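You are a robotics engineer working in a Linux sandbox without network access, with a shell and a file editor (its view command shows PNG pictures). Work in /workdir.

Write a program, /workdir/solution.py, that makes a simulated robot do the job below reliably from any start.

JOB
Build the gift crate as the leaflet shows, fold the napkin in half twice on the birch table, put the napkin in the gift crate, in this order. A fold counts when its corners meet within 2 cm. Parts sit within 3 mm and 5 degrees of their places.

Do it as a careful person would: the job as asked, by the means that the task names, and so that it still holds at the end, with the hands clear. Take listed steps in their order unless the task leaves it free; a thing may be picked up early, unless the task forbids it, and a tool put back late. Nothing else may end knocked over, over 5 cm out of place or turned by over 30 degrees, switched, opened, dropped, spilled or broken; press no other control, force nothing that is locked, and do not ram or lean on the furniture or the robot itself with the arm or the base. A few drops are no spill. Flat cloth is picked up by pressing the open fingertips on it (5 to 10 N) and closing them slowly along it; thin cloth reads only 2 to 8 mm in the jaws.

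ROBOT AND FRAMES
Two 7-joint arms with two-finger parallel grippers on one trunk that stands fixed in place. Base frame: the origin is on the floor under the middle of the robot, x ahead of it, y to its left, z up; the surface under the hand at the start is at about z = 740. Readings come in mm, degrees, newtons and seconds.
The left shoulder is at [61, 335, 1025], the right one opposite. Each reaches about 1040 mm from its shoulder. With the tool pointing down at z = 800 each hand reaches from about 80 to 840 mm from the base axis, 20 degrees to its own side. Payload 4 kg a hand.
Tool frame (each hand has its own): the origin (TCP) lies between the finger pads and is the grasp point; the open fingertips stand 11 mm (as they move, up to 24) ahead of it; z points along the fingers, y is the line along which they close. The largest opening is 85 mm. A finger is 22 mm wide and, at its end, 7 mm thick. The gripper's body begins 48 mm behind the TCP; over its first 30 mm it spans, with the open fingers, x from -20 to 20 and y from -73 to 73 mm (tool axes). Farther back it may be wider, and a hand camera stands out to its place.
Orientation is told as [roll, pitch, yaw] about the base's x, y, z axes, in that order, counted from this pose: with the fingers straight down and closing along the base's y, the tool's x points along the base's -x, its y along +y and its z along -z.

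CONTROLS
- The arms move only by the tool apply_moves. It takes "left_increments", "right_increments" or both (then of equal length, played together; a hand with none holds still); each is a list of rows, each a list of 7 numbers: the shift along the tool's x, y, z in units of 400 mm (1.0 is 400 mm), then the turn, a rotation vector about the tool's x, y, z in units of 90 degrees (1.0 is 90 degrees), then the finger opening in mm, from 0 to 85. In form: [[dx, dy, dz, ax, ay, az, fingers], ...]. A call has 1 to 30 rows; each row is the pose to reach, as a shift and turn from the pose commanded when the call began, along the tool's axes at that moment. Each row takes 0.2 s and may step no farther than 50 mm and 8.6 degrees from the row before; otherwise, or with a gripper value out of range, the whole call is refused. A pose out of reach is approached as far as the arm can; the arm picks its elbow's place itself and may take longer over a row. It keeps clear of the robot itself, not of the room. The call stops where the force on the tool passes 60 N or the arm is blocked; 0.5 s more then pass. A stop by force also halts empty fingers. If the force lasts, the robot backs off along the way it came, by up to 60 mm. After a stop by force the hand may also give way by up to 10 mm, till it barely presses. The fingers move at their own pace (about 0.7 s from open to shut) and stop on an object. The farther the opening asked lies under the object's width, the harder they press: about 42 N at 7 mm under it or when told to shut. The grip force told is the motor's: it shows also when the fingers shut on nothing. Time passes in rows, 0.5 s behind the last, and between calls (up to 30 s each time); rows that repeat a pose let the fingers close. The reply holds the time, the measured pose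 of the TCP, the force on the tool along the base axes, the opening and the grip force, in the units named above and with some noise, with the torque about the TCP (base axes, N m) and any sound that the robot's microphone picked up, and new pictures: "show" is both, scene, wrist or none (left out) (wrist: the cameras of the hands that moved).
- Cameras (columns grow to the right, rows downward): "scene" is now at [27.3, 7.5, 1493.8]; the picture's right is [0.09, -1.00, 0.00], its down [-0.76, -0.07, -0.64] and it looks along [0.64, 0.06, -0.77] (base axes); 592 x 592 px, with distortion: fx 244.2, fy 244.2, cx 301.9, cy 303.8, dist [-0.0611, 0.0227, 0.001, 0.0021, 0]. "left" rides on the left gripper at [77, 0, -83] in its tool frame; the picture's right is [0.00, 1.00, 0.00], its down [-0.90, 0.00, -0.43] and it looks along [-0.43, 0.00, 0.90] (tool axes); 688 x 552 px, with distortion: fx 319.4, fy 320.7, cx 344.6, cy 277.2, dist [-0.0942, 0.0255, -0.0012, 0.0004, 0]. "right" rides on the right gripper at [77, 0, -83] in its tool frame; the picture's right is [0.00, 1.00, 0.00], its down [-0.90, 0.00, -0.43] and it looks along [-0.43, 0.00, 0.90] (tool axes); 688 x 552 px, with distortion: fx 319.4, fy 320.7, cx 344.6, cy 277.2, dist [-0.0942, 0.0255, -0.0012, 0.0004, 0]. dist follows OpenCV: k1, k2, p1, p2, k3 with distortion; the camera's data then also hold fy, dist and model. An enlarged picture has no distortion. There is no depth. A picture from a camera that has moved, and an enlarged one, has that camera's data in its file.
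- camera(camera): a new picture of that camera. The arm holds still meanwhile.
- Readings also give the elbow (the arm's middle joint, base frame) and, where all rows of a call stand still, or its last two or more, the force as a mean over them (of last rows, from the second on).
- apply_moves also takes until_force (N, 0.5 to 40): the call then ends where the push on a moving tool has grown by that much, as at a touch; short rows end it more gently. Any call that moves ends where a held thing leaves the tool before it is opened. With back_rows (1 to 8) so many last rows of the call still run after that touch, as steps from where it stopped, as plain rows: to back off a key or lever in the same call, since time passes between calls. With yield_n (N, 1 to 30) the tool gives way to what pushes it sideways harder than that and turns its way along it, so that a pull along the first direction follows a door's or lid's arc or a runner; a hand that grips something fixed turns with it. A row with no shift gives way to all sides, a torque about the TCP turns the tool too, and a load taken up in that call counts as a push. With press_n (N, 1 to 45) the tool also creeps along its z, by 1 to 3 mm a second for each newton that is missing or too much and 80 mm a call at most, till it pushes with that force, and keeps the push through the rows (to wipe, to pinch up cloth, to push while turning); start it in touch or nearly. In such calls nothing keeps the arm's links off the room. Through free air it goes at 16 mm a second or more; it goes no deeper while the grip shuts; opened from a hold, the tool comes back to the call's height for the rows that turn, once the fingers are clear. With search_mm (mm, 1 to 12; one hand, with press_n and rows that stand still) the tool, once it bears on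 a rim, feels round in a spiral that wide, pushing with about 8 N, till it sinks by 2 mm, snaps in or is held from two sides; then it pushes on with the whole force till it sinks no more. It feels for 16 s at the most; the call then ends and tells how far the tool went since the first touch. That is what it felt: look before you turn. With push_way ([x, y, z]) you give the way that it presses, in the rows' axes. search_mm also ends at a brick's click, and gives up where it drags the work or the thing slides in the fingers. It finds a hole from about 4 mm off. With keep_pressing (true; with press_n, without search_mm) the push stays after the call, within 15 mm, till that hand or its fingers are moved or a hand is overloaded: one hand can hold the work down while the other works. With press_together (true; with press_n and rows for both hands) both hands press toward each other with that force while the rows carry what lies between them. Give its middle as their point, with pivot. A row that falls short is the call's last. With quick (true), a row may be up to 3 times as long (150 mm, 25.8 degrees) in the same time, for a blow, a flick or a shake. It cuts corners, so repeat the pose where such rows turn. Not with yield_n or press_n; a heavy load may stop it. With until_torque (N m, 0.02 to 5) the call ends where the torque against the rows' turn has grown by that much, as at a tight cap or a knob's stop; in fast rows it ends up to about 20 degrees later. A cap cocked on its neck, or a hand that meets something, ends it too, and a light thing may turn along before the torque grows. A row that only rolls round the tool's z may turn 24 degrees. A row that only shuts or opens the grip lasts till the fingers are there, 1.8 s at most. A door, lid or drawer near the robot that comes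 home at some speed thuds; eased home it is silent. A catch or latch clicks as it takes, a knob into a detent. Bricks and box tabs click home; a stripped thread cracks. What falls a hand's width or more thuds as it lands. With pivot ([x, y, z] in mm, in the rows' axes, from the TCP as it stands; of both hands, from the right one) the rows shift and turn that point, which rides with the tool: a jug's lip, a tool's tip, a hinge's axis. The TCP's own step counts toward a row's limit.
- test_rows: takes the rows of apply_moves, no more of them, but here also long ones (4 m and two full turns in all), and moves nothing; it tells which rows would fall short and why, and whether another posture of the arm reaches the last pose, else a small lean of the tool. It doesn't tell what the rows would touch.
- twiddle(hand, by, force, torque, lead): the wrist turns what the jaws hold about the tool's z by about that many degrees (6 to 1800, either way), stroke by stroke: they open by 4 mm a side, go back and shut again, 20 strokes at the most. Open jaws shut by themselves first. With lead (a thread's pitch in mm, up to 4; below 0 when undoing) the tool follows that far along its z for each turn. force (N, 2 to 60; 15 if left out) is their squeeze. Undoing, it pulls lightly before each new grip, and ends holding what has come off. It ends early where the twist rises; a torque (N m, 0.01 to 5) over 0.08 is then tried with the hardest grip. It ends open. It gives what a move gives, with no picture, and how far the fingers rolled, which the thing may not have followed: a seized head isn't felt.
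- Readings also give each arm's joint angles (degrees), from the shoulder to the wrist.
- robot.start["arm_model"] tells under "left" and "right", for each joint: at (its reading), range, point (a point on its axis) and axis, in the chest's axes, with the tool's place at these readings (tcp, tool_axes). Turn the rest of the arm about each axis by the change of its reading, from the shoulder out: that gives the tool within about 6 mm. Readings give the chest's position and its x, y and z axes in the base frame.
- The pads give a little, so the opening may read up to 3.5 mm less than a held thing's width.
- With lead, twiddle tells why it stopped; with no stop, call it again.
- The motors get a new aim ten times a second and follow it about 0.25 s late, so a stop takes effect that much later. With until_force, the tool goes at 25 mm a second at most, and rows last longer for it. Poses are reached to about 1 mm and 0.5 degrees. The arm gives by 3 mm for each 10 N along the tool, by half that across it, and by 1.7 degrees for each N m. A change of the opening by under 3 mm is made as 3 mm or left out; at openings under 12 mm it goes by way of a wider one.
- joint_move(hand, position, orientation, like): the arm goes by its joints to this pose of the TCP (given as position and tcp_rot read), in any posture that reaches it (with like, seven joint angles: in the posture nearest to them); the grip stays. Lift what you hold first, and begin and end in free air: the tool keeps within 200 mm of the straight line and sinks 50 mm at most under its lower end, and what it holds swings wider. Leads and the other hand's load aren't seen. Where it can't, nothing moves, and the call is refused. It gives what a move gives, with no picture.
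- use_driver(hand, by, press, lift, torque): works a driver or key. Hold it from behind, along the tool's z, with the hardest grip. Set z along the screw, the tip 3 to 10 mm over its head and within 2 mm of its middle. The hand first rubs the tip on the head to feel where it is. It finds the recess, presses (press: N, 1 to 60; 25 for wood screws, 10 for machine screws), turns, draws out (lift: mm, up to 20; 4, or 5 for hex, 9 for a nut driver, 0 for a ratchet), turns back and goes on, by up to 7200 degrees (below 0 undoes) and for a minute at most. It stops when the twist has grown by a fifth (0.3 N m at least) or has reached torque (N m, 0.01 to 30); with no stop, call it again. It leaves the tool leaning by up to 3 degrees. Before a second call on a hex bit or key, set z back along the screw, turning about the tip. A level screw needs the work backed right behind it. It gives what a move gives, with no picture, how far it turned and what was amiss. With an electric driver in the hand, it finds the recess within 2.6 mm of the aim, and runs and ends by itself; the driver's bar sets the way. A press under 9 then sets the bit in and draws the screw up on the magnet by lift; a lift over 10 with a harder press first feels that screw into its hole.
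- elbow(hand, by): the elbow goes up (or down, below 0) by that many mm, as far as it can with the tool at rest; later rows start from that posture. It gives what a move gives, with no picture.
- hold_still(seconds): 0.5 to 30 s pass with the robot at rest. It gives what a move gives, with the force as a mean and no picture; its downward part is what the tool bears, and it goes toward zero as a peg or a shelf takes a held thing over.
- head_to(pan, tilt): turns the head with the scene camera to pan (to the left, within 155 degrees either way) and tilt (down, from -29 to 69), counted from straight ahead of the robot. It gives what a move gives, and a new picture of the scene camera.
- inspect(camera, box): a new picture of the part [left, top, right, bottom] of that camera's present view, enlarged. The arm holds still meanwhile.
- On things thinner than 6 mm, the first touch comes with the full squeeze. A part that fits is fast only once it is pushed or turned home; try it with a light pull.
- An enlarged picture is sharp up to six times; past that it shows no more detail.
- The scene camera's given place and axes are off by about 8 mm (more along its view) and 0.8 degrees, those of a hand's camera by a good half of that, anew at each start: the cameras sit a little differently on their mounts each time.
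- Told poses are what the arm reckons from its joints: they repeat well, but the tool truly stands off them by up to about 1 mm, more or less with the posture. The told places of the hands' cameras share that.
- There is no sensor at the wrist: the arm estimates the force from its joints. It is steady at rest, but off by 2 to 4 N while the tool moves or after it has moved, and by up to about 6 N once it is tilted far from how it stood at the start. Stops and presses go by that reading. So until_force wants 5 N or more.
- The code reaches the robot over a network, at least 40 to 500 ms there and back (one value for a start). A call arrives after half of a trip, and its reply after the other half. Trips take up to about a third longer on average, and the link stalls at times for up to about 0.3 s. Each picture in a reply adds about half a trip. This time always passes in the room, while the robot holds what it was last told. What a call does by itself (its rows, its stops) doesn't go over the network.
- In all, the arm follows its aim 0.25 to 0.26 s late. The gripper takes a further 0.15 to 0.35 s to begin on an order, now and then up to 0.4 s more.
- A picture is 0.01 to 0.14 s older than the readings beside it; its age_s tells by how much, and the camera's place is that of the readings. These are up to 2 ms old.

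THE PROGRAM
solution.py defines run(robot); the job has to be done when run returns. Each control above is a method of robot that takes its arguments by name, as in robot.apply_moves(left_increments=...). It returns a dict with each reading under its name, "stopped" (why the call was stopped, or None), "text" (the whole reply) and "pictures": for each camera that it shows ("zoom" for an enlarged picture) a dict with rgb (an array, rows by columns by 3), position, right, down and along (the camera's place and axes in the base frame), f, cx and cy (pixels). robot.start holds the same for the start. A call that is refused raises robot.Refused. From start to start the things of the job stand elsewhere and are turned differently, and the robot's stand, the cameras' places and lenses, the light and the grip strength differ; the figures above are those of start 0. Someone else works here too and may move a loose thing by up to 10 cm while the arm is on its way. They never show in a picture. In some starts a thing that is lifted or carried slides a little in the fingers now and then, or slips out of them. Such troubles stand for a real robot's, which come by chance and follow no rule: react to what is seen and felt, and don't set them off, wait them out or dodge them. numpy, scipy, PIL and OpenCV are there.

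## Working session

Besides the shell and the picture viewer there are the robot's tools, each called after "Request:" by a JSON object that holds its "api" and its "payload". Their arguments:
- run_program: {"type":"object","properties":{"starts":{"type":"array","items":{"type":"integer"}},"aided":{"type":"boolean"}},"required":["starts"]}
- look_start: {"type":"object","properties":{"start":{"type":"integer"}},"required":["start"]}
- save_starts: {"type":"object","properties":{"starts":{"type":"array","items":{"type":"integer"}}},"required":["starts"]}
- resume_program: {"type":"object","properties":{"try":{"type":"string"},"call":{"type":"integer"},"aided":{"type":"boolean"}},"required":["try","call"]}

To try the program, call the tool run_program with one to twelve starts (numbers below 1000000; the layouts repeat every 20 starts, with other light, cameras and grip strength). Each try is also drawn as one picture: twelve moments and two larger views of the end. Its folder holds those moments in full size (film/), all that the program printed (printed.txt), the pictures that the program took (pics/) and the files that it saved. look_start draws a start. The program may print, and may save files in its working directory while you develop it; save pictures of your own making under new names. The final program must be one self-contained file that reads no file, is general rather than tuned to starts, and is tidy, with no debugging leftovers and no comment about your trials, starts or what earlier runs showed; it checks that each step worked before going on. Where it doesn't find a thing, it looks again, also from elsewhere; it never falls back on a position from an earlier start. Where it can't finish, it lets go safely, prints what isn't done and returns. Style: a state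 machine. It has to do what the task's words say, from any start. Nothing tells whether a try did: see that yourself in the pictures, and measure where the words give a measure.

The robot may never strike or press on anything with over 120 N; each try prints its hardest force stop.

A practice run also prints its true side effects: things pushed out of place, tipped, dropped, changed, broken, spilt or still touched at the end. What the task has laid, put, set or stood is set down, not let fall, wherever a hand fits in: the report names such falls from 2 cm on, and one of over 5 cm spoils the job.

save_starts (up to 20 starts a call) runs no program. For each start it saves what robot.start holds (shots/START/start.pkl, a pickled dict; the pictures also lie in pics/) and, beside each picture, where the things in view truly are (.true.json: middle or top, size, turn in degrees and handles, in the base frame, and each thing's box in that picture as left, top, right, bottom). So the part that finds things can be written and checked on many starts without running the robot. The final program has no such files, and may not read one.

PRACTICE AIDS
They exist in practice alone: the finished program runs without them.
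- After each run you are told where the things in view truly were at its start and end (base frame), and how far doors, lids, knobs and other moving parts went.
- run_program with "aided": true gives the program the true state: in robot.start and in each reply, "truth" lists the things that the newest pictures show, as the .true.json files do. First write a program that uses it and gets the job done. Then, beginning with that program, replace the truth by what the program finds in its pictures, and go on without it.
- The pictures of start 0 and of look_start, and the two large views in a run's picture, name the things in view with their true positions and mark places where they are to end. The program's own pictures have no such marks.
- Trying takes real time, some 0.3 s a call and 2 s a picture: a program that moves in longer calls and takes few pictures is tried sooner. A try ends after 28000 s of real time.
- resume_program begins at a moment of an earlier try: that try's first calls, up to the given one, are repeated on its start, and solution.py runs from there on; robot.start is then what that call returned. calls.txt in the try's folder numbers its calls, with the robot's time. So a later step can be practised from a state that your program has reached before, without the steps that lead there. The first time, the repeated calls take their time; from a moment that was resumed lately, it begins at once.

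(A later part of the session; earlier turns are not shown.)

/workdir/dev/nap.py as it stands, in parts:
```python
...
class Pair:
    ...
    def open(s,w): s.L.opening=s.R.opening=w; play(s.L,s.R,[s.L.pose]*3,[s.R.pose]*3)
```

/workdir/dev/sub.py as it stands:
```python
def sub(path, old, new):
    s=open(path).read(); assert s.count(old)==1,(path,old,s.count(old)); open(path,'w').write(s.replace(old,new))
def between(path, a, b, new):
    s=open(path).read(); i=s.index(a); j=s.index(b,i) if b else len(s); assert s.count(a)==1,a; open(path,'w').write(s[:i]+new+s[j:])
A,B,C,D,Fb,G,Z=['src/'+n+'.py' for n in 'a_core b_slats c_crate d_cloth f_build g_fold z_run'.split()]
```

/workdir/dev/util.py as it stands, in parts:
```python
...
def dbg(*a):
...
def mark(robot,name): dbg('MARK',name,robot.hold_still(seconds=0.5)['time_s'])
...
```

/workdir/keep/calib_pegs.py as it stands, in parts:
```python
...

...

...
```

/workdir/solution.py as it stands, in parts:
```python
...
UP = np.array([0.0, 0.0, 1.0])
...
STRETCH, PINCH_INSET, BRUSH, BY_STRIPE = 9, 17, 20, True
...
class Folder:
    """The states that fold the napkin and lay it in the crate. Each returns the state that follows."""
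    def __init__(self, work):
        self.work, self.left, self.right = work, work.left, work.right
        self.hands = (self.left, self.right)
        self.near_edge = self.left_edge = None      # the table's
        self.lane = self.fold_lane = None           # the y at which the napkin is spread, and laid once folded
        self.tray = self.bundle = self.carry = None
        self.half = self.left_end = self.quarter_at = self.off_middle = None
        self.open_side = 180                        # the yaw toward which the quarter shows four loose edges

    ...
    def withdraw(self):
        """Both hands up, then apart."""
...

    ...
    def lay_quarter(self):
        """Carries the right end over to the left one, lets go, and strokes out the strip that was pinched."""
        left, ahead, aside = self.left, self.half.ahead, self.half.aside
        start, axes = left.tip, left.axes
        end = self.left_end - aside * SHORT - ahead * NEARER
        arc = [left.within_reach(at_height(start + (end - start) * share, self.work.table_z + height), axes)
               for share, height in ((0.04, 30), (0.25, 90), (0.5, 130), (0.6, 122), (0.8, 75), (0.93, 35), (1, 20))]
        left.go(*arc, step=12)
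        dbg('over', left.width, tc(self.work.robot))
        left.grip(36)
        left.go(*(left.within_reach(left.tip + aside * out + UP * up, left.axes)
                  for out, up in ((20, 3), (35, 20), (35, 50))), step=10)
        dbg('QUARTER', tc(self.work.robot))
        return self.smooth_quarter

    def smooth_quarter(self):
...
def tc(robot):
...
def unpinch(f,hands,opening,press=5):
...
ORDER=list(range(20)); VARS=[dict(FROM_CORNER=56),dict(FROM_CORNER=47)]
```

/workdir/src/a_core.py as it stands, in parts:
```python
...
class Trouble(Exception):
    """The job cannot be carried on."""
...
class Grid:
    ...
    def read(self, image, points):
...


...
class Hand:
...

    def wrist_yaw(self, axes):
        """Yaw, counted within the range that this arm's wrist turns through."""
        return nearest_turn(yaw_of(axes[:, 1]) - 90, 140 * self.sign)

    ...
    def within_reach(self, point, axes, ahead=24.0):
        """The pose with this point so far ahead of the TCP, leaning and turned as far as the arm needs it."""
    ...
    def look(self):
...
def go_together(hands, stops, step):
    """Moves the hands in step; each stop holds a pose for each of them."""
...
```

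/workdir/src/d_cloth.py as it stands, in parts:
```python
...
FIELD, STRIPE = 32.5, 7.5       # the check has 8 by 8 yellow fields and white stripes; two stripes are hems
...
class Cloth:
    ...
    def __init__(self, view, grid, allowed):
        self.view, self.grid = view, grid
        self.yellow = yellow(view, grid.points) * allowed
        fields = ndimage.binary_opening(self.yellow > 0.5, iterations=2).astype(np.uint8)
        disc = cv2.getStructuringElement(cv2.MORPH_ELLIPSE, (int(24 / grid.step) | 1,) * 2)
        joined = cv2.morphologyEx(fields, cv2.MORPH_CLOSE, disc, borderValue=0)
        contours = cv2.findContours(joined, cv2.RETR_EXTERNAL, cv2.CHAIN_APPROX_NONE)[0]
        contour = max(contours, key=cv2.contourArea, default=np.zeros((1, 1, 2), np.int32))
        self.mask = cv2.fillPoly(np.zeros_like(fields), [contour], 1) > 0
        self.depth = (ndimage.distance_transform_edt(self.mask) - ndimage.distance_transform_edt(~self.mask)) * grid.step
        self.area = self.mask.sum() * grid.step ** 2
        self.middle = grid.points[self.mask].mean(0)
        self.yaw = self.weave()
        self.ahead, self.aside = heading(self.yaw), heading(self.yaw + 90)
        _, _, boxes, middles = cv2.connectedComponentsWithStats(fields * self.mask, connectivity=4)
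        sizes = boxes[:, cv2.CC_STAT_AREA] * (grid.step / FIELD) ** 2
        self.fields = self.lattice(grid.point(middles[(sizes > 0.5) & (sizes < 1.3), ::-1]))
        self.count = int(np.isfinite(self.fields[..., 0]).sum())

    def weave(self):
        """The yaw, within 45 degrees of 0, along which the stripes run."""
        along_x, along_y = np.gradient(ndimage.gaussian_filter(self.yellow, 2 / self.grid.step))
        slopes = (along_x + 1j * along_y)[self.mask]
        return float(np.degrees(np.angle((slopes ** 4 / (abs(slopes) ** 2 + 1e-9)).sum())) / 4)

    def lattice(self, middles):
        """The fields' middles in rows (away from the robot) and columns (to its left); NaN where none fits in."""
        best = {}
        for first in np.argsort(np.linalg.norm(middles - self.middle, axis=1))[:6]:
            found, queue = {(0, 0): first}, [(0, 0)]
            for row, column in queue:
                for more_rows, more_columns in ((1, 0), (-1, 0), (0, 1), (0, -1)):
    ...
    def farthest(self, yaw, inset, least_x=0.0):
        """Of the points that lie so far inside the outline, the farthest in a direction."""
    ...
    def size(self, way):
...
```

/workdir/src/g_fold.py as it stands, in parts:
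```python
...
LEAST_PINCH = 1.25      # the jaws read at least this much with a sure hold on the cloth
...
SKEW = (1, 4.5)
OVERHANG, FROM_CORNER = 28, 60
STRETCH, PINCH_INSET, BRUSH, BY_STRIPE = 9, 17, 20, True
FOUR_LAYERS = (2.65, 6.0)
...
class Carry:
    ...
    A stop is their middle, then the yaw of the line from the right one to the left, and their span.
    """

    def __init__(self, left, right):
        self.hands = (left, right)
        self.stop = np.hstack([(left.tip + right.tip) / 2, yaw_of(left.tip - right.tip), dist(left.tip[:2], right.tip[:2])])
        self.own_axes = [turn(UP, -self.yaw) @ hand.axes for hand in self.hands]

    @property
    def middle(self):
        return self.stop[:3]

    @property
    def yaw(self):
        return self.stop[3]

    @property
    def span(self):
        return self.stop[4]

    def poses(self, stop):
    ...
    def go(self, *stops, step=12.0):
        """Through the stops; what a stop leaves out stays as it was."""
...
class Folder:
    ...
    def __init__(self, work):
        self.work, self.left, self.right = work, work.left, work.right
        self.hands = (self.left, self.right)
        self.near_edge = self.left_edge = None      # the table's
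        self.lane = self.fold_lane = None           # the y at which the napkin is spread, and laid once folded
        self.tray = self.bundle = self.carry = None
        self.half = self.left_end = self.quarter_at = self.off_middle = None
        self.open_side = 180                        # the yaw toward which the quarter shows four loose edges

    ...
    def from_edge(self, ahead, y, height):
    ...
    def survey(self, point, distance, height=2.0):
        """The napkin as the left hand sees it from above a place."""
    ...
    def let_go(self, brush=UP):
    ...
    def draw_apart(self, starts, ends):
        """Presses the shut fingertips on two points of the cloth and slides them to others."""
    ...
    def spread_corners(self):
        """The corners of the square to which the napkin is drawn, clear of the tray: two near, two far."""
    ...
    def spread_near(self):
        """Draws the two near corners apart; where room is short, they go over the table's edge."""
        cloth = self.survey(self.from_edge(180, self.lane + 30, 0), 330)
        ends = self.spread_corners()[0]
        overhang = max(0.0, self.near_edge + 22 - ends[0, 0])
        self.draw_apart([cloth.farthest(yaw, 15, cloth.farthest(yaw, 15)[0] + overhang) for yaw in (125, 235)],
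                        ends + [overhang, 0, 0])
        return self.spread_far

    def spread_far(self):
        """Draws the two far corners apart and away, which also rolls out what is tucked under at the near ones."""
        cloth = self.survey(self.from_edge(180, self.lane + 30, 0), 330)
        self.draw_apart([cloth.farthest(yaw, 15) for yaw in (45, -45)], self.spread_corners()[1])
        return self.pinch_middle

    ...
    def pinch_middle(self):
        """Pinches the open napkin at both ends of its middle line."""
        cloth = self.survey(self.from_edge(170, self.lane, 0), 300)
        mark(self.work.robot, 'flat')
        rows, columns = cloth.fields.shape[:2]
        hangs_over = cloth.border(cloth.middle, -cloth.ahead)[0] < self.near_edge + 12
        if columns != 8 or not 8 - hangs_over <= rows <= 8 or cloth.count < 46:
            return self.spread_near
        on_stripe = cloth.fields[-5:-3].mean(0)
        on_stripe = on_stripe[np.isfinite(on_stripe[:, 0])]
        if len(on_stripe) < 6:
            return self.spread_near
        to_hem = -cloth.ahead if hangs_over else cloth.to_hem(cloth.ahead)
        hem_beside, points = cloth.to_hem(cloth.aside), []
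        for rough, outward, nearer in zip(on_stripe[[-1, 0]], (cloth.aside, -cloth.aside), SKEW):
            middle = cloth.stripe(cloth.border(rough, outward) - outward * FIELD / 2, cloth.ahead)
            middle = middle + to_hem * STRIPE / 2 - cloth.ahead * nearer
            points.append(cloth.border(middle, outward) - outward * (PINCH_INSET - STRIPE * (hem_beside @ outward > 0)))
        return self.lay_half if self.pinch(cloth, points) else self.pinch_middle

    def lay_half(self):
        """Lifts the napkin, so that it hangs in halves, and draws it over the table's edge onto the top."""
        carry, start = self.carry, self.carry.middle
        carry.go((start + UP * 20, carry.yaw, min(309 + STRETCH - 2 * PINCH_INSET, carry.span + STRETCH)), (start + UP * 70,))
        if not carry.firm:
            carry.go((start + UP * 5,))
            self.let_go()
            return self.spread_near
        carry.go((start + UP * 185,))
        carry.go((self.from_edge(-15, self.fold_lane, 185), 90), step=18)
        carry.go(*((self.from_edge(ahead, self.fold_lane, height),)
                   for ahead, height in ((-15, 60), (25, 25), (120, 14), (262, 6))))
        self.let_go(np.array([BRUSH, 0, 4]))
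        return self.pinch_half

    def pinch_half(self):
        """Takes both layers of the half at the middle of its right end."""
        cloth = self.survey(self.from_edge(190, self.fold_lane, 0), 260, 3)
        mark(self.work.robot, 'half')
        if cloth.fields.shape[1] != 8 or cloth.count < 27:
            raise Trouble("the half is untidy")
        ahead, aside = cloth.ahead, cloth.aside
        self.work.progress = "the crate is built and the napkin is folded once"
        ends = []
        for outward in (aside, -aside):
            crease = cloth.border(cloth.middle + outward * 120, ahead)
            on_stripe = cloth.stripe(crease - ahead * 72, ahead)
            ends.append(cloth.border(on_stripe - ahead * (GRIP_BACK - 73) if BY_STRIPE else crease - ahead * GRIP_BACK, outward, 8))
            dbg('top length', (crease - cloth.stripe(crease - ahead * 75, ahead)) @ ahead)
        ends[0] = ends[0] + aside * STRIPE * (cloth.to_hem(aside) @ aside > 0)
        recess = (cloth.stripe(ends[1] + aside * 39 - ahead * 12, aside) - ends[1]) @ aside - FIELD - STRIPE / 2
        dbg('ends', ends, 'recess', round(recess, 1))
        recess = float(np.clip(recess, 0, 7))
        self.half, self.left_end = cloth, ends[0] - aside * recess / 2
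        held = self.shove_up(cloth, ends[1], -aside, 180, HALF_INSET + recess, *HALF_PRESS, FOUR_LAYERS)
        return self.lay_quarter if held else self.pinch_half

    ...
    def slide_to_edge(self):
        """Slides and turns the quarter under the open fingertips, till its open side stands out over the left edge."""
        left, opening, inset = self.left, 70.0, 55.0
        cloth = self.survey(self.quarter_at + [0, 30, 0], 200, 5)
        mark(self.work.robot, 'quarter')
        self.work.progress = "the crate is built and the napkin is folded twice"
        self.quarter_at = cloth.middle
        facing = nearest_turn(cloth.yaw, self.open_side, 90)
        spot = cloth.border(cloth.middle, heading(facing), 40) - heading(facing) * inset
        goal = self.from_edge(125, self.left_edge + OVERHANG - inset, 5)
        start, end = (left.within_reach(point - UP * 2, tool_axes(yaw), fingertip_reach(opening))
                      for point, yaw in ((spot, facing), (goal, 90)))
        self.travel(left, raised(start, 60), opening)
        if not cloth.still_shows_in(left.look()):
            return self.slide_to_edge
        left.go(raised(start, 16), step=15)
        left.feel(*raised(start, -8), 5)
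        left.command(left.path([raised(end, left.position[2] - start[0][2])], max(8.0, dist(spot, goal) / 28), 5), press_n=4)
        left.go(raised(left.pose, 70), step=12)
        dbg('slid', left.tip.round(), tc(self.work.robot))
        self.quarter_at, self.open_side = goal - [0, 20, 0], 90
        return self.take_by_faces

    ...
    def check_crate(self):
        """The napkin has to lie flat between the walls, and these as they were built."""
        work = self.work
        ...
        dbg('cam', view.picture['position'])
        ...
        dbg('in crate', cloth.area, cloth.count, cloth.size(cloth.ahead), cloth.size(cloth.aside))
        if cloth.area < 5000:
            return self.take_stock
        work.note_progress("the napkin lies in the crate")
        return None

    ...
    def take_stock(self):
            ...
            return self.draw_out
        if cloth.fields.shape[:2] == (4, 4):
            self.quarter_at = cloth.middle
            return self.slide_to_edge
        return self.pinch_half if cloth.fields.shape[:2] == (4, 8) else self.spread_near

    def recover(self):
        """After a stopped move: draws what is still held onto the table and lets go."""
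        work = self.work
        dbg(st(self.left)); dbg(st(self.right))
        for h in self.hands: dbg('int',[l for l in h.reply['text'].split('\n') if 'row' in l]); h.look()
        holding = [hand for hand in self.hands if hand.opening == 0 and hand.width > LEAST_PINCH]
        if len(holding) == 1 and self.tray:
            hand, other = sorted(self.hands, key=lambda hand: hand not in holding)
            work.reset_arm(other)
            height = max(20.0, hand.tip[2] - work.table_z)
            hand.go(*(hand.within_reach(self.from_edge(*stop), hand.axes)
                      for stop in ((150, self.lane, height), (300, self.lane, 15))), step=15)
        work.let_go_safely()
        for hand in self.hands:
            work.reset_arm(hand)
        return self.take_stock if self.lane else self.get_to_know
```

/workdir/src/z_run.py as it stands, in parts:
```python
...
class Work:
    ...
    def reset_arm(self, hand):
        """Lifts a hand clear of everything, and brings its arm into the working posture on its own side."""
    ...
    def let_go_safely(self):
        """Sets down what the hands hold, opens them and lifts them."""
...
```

```bash
cd /workdir; python3 - <<'F'
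exec(open('dev/sub.py').read())
sub(A,'''    def wrist_yaw(self, axes):''','''    @property
    def holds(self):
        return self.opening == 0 and self.width > 0.9

    def wrist_yaw(self, axes):''')
sub(Z,"if hand.opening == 0 and hand.width > LEAST_PINCH]","if hand.holds]")
between(G,'''    def recover(self):''',None,'''    def recover(self):
        """After a stopped move: draws what is still held clear of the table's edges, and lets go."""
        work = self.work
        dbg(st(self.left)); dbg(st(self.right))
        dbg('int', [[l for l in h.reply['text'].split('\\n') if 'row' in l] for h in self.hands], [h.look().width for h in self.hands])
        holding = [hand for hand in self.hands if hand.holds]
        if holding and self.tray:
            held = np.mean([hand.tip for hand in holding], 0)
            if held[0] < self.near_edge + 80 or held[1] > self.left_edge - 80:
                for hand in self.hands:
                    if not hand.holds:
                        work.reset_arm(hand)
                stops = (self.from_edge(60, self.fold_lane, max(25.0, held[2] - work.table_z)),
                         self.from_edge(120, self.fold_lane, 25), self.from_edge(280, self.fold_lane, 10))
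                go_together(holding, [[hand.within_reach(hand.tip + stop - held, hand.axes) for hand in holding]
                                      for stop in stops], 15)
        work.let_go_safely()
        for hand in self.hands:
            work.reset_arm(hand)
        return self.take_stock if self.lane else self.get_to_know
''')
between(G,'''        ends = self.spread_corners()[0]''','''        return self.spread_far''','''        if not cloth.found:
            return self.take_stock
        ends = self.spread_corners()[0]
        overhang = max(0.0, self.near_edge + 22 - ends[0, 0])
        starts = [cloth.farthest(yaw, 15, cloth.farthest(yaw, 15)[0] + overhang) for yaw in (125, 235)]
        lead = np.mean(starts, 0)[0] - cloth.farthest(180, 1)[0]
        dbg('lead', round(lead), round(overhang))
        ends[:, 0] = max(ends[0, 0] + overhang, self.near_edge + lead - 50)
        self.draw_apart(starts, ends)
''')
sub(G,'''        self.draw_apart([cloth.farthest(yaw, 15) for yaw in (45, -45)]''','''        if not cloth.found:
            return self.take_stock
        self.draw_apart([cloth.farthest(yaw, 15) for yaw in (45, -45)]''')
sub(G,'''        if cloth.fields.shape[1] != 8 or cloth.count < 27:
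            raise Trouble("the half is untidy")
''','''        if cloth.folds != 1:
            return self.take_stock
''')
sub(G,'''        mark(self.work.robot, 'quarter')
''','''        mark(self.work.robot, 'quarter')
        if cloth.folds != 2:
            return self.take_stock
''')
sub(G,'''        if cloth.area < 5000:
            return self.check_crate''','''        if not cloth.found:
            return self.check_crate''')
sub(G,'''        if cloth.area < 5000:
            return self.take_stock
        work.note''','''        if not cloth.found:
            return self.take_stock
        work.note''')
sub(G,'''        if cloth.fields.shape[:2] == (4, 4):
            self.quarter_at = cloth.middle
            return self.slide_to_edge
        return self.pinch_half if cloth.fields.shape[:2] == (4, 8) else self.spread_near
''','''        self.lies_at = cloth.middle
        return (self.spread_near, self.pinch_half, self.slide_to_edge)[cloth.folds]
''')
s=open(G).read().replace('quarter_at','lies_at'); open(G,'w').write(s)
sub(G,'''        self.let_go(np.array([BRUSH, 0, 4]))
''','''        self.let_go(np.array([BRUSH, 0, 4]))
        self.lies_at = self.from_edge(190, self.fold_lane, 0)
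''')
sub(G,"cloth = self.survey(self.from_edge(190, self.fold_lane, 0), 260, 3)","cloth = self.survey(self.lies_at, 260, 3)")
sub(D,'''        self.count = int(np.isfinite(self.fields[..., 0]).sum())
''','''        self.count = int(np.isfinite(self.fields[..., 0]).sum())

    @property
    def found(self):
        return self.area > 5000

    @property
    def folds(self):
        """1 for a half that lies across, 2 for a quarter, and 0 for any other shape."""
        depth, width = self.size(self.ahead), self.size(self.aside)
        if not 120 < depth < 185 or self.area < 0.8 * depth * width:
            return 0
        return 1 if 270 < width < 330 and self.count > 20 else 2 if 120 < width < 185 and self.count > 7 else 0
''')
sub(G,"STRETCH, PINCH_INSET, BRUSH, BY_STRIPE = 9, 17, 20, True","STRETCH, PINCH_INSETS, BRUSH, BY_STRIPE = 9, (17, 17), 20, True")
sub(G,"for rough, outward, nearer in zip(on_stripe[[-1, 0]], (cloth.aside, -cloth.aside), SKEW):","for rough, outward, nearer, inset in zip(on_stripe[[-1, 0]], (cloth.aside, -cloth.aside), SKEW, PINCH_INSETS):")
sub(G,"(PINCH_INSET - STRIPE","(inset - STRIPE")
sub(G,"2 * PINCH_INSET","sum(PINCH_INSETS)")
F
grep -h "^survey" runs/13[46]_*/log.txt | awk '{print $2,$3,$4,$5,$(NF>0?0:0)}' | head -0
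python3 - <<'F'
import glob,re
for p in sorted(glob.glob('/workdir/runs/13[346]_*/log.txt')):
    st=None; out=[]
    for l in open(p):
        if l.startswith('- '): st=l[2:].strip()
        m=re.match(r'survey (\d+) (\d+) \((\d+), (\d+)\) \[.*?\] (-?\d+) (\d+) (\d+)',l)
        if m and st in('pinch_half','slide_to_edge','take_by_faces','smooth_quarter'):
            a,c,r,k,y,d,w=map(int,m.groups()); out.append(f"{st[:5]} {c} {d}x{w} {a/d/w:.2f}")
    print(p[14:26],' | '.join(out))
F
sed -n 1,60p src/c_crate.py | grep -n "def calibrate" ; grep -n "def calibrate_on_pegs" -A32 src/c_crate.py
```

```text
133_start228 
134_start280 pinch 32 157x303 0.96 | pinch 32 156x304 0.96 | smoot 16 150x150 1.01 | slide 14 150x150 1.00 | take_ 16 151x147 1.01
134_start281 pinch 32 157x307 0.96 | smoot 16 149x149 1.02 | slide 16 149x149 1.01 | take_ 16 149x145 1.02
134_start282 pinch 32 156x305 0.96 | smoot 6 149x145 1.00 | slide 2 151x149 0.95 | take_ 6 151x146 0.96
134_start283 pinch 32 156x305 0.95 | smoot 14 147x145 1.00 | slide 15 146x152 0.97 | take_ 11 151x150 0.95
134_start284 pinch 32 155x307 0.96 | smoot 16 148x147 1.03 | slide 16 148x148 1.02 | take_ 16 149x144 1.02
134_start285 pinch 32 156x305 0.96 | smoot 16 148x147 1.03 | slide 16 148x148 1.02 | take_ 16 151x146 1.02
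134_start286 pinch 32 157x304 0.95 | smoot 16 148x148 1.03 | slide 16 148x148 1.03 | take_ 16 148x145 1.04
134_start287 
134_start288 pinch 32 157x308 0.97 | smoot 16 150x149 1.02 | slide 16 150x148 1.01 | take_ 16 150x146 1.02
134_start289 pinch 32 158x308 0.96 | smoot 12 147x148 0.99 | slide 8 148x150 0.99 | take_ 8 148x150 0.98
134_start290 pinch 32 157x310 0.96 | smoot 16 150x147 1.02 | slide 16 151x149 1.01 | take_ 16 150x151 1.01
134_start291 pinch 32 157x302 0.97 | smoot 11 150x142 1.00 | slide 12 148x150 0.99 | take_ 15 151x148 0.97
136_start287 pinch 32 157x306 0.96 | smoot 8 149x142 1.00 | slide 11 149x149 0.97 | take_ 8 149x145 0.98
136_start292 
136_start293 
136_start294 pinch 32 157x308 0.97 | smoot 16 150x149 1.03 | slide 16 151x149 1.02 | take_ 16 152x150 0.99
136_start295 
136_start296 
136_start297 
136_start298 pinch 28 158x306 0.97
136_start299 pinch 32 157x310 0.96 | pinch 32 157x308 0.96 | smoot 6 152x152 0.94 | slide 6 152x151 0.92 | take_ 6 151x151 0.97
136_start300 pinch 32 156x304 0.97 | smoot 8 149x141 1.00 | slide 14 149x148 0.99 | take_ 11 146x148 0.99
136_start302 pinch 32 157x303 0.95 | smoot 16 147x147 1.03 | slide 16 147x147 1.02 | take_ 15 150x141 1.01
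136_start303 pinch 32 158x303 0.96 | smoot 16 148x148 1.04 | slide 16 149x150 1.01 | take_ 16 152x143 1.02
136:def calibrate_on_pegs(views, crate):
137-    """A camera's mount error from pictures of the finished crate, and how far (pixels) the pegs then stray."""
138-    values = np.zeros(10)
139-
140-    def tips(values):
141-        return Crate(crate.middle + values[6:9], crate.yaw + values[9]).pegs() + UP * (PEG_HEIGHT - 2.5)
142-
143-    for reach in (18, 5):
144-        pixels = np.array([[see_peg_tip(view, tip, reach) for tip in tips(values)] for view in views])
145-
146-        def errors(values):
147-            for view in views:
148-                view.set_mount(values[:6])
149-            missed = [view.project(tips(values)) for view in views] - pixels
150-            return np.concatenate([missed.ravel(), values / [15, 15, 15, 2, 2, 2, 3, 3, 2, 1]])
151-
152-        values = optimize.least_squares(errors, values, loss="cauchy", f_scale=reach / 8).x
153-    dbg('pegs', values)
154-    return values[:6], float(np.percentile(abs(errors(values)[:-10]), 65))
155-
156-
157-def slat_sits(view, place):
158-    """Whether a slat shows at its place, and not farther out as it would if it sat higher."""
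159-    along = np.linspace(-85, 85, 18)[:, None]
160-    away = np.sign((place.middle - view.position) @ place.axes()[:, 1])
161-    upon = paint(view, place.points(along, [-4.0, 0.0, 4.0]), place.colour)
162-    beyond = paint(view, place.points(along, away * (SLAT_WIDTH / 2 + 3)), place.colour)
163-    return upon.mean(0).min() > 0.6 and beyond.mean() < 0.3
164-
165-
166-# ---------------------------------------------------------------- the leaflet, which stands in the way
167-
168-STAND_WIDTH, STAND_DEPTH, STAND_HEIGHT = 420.0, 193.0, 265.0
```

```bash
cd /workdir; python3 - <<'F'
exec(open('dev/sub.py').read())
sub(D,'''        return 1 if 270 < width < 330 and self.count > 20 else 2 if 120 < width < 185 and self.count > 7 else 0
''','''        return 1 if 270 < width < 330 else 2 if 120 < width < 185 else 0
''')
sub(G,'''        self.lies_at = cloth.middle
        return (self.spread_near, self.pinch_half, self.slide_to_edge)[cloth.folds]
''','''        self.lies_at, self.folds = cloth.middle, cloth.folds if cloth.folds <= self.folds else 0
        return (self.spread_near, self.pinch_half, self.slide_to_edge)[self.folds]
''')
sub(G,'''        self.lies_at = self.from_edge(190, self.fold_lane, 0)
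''','''        self.lies_at, self.folds = self.from_edge(190, self.fold_lane, 0), 1
''')
sub(G,'''        dbg('QUARTER', tc(self.work.robot))
''','''        dbg('QUARTER', tc(self.work.robot))
        self.folds = 2
''')
sub(G,'''        self.open_side = 180   ''','''        self.folds = 0
        self.open_side = 180   ''')
F
cat > dev/e70.py <<'F'
_cal=calibrate_on_pegs
def calibrate_on_pegs(views,crate): return _cal(views,crate)[0],0.0
COND=[((17,17),(1,4.5)),((17,22),(1,4.5)),((17,17),(1,0)),((17,22),(1,0))]
N=[0]
_pm=Folder.pinch_middle; _lh=Folder.lay_half
def pinch_middle(self):
    global PINCH_INSETS,SKEW
    self.work.visits.clear()
    N[0]+=1
    if N[0]>14: raise Trouble('enough')
    PINCH_INSETS,SKEW=COND[(N[0]+ORDER.index(self.work.layout))%4]; dbg('COND',PINCH_INSETS,SKEW)
    return _pm(self)
M=[0]
def lay_half(self):
    M[0]+=1
    if M[0]>=7: return _lh(self)
    carry, start = self.carry, self.carry.middle
    carry.go((start + UP * 20, carry.yaw, min(309 + STRETCH - sum(PINCH_INSETS), carry.span + STRETCH)), (start + UP * 40,))
    carry.go((start + UP * 4,))
    unpinch(self,self.hands,33)
    self.withdraw()
    return self.spread_far if M[0] in (3,6) else self.pinch_middle
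Folder.pinch_middle=pinch_middle; Folder.lay_half=lay_half
Folder.slide_to_edge=lambda self: (self.survey(self.lies_at + [0, 30, 0], 200, 5), None)[1]
F
bash dev/fold "$(cat keep/calib_pegs.py dev/e70.py)
ORDER=list(range(20)); VARS=[dict()]"; tail -5 solution.py; grep -n "def drive" -A12 solution.py | head -20
```

```text
    self.withdraw()
    return self.spread_far if M[0] in (3,6) else self.pinch_middle
Folder.pinch_middle=pinch_middle; Folder.lay_half=lay_half
Folder.slide_to_edge=lambda self: (self.survey(self.lies_at + [0, 30, 0], 200, 5), None)[1]
ORDER=list(range(20)); VARS=[dict()]
2135:def drive(work,state):
2136-    try:
2137-        while state:
2138-            work.visits[state.__name__] += 1
2139-            if work.visits[state.__name__] > 8: raise Trouble(f"{state.__name__} keeps failing")
2140-            try:
2141-                dbg('-', state.__name__); state = state()
2142-            except Interrupted as why:
2143-                dbg('INTERRUPTED', why); state = state.__self__.recover
2144-    except Trouble as trouble:
2145-        dbg('TROUBLE',trouble)
2146-def restore(robot,built=0):
2147-    w=Work(robot); w.built=built
```

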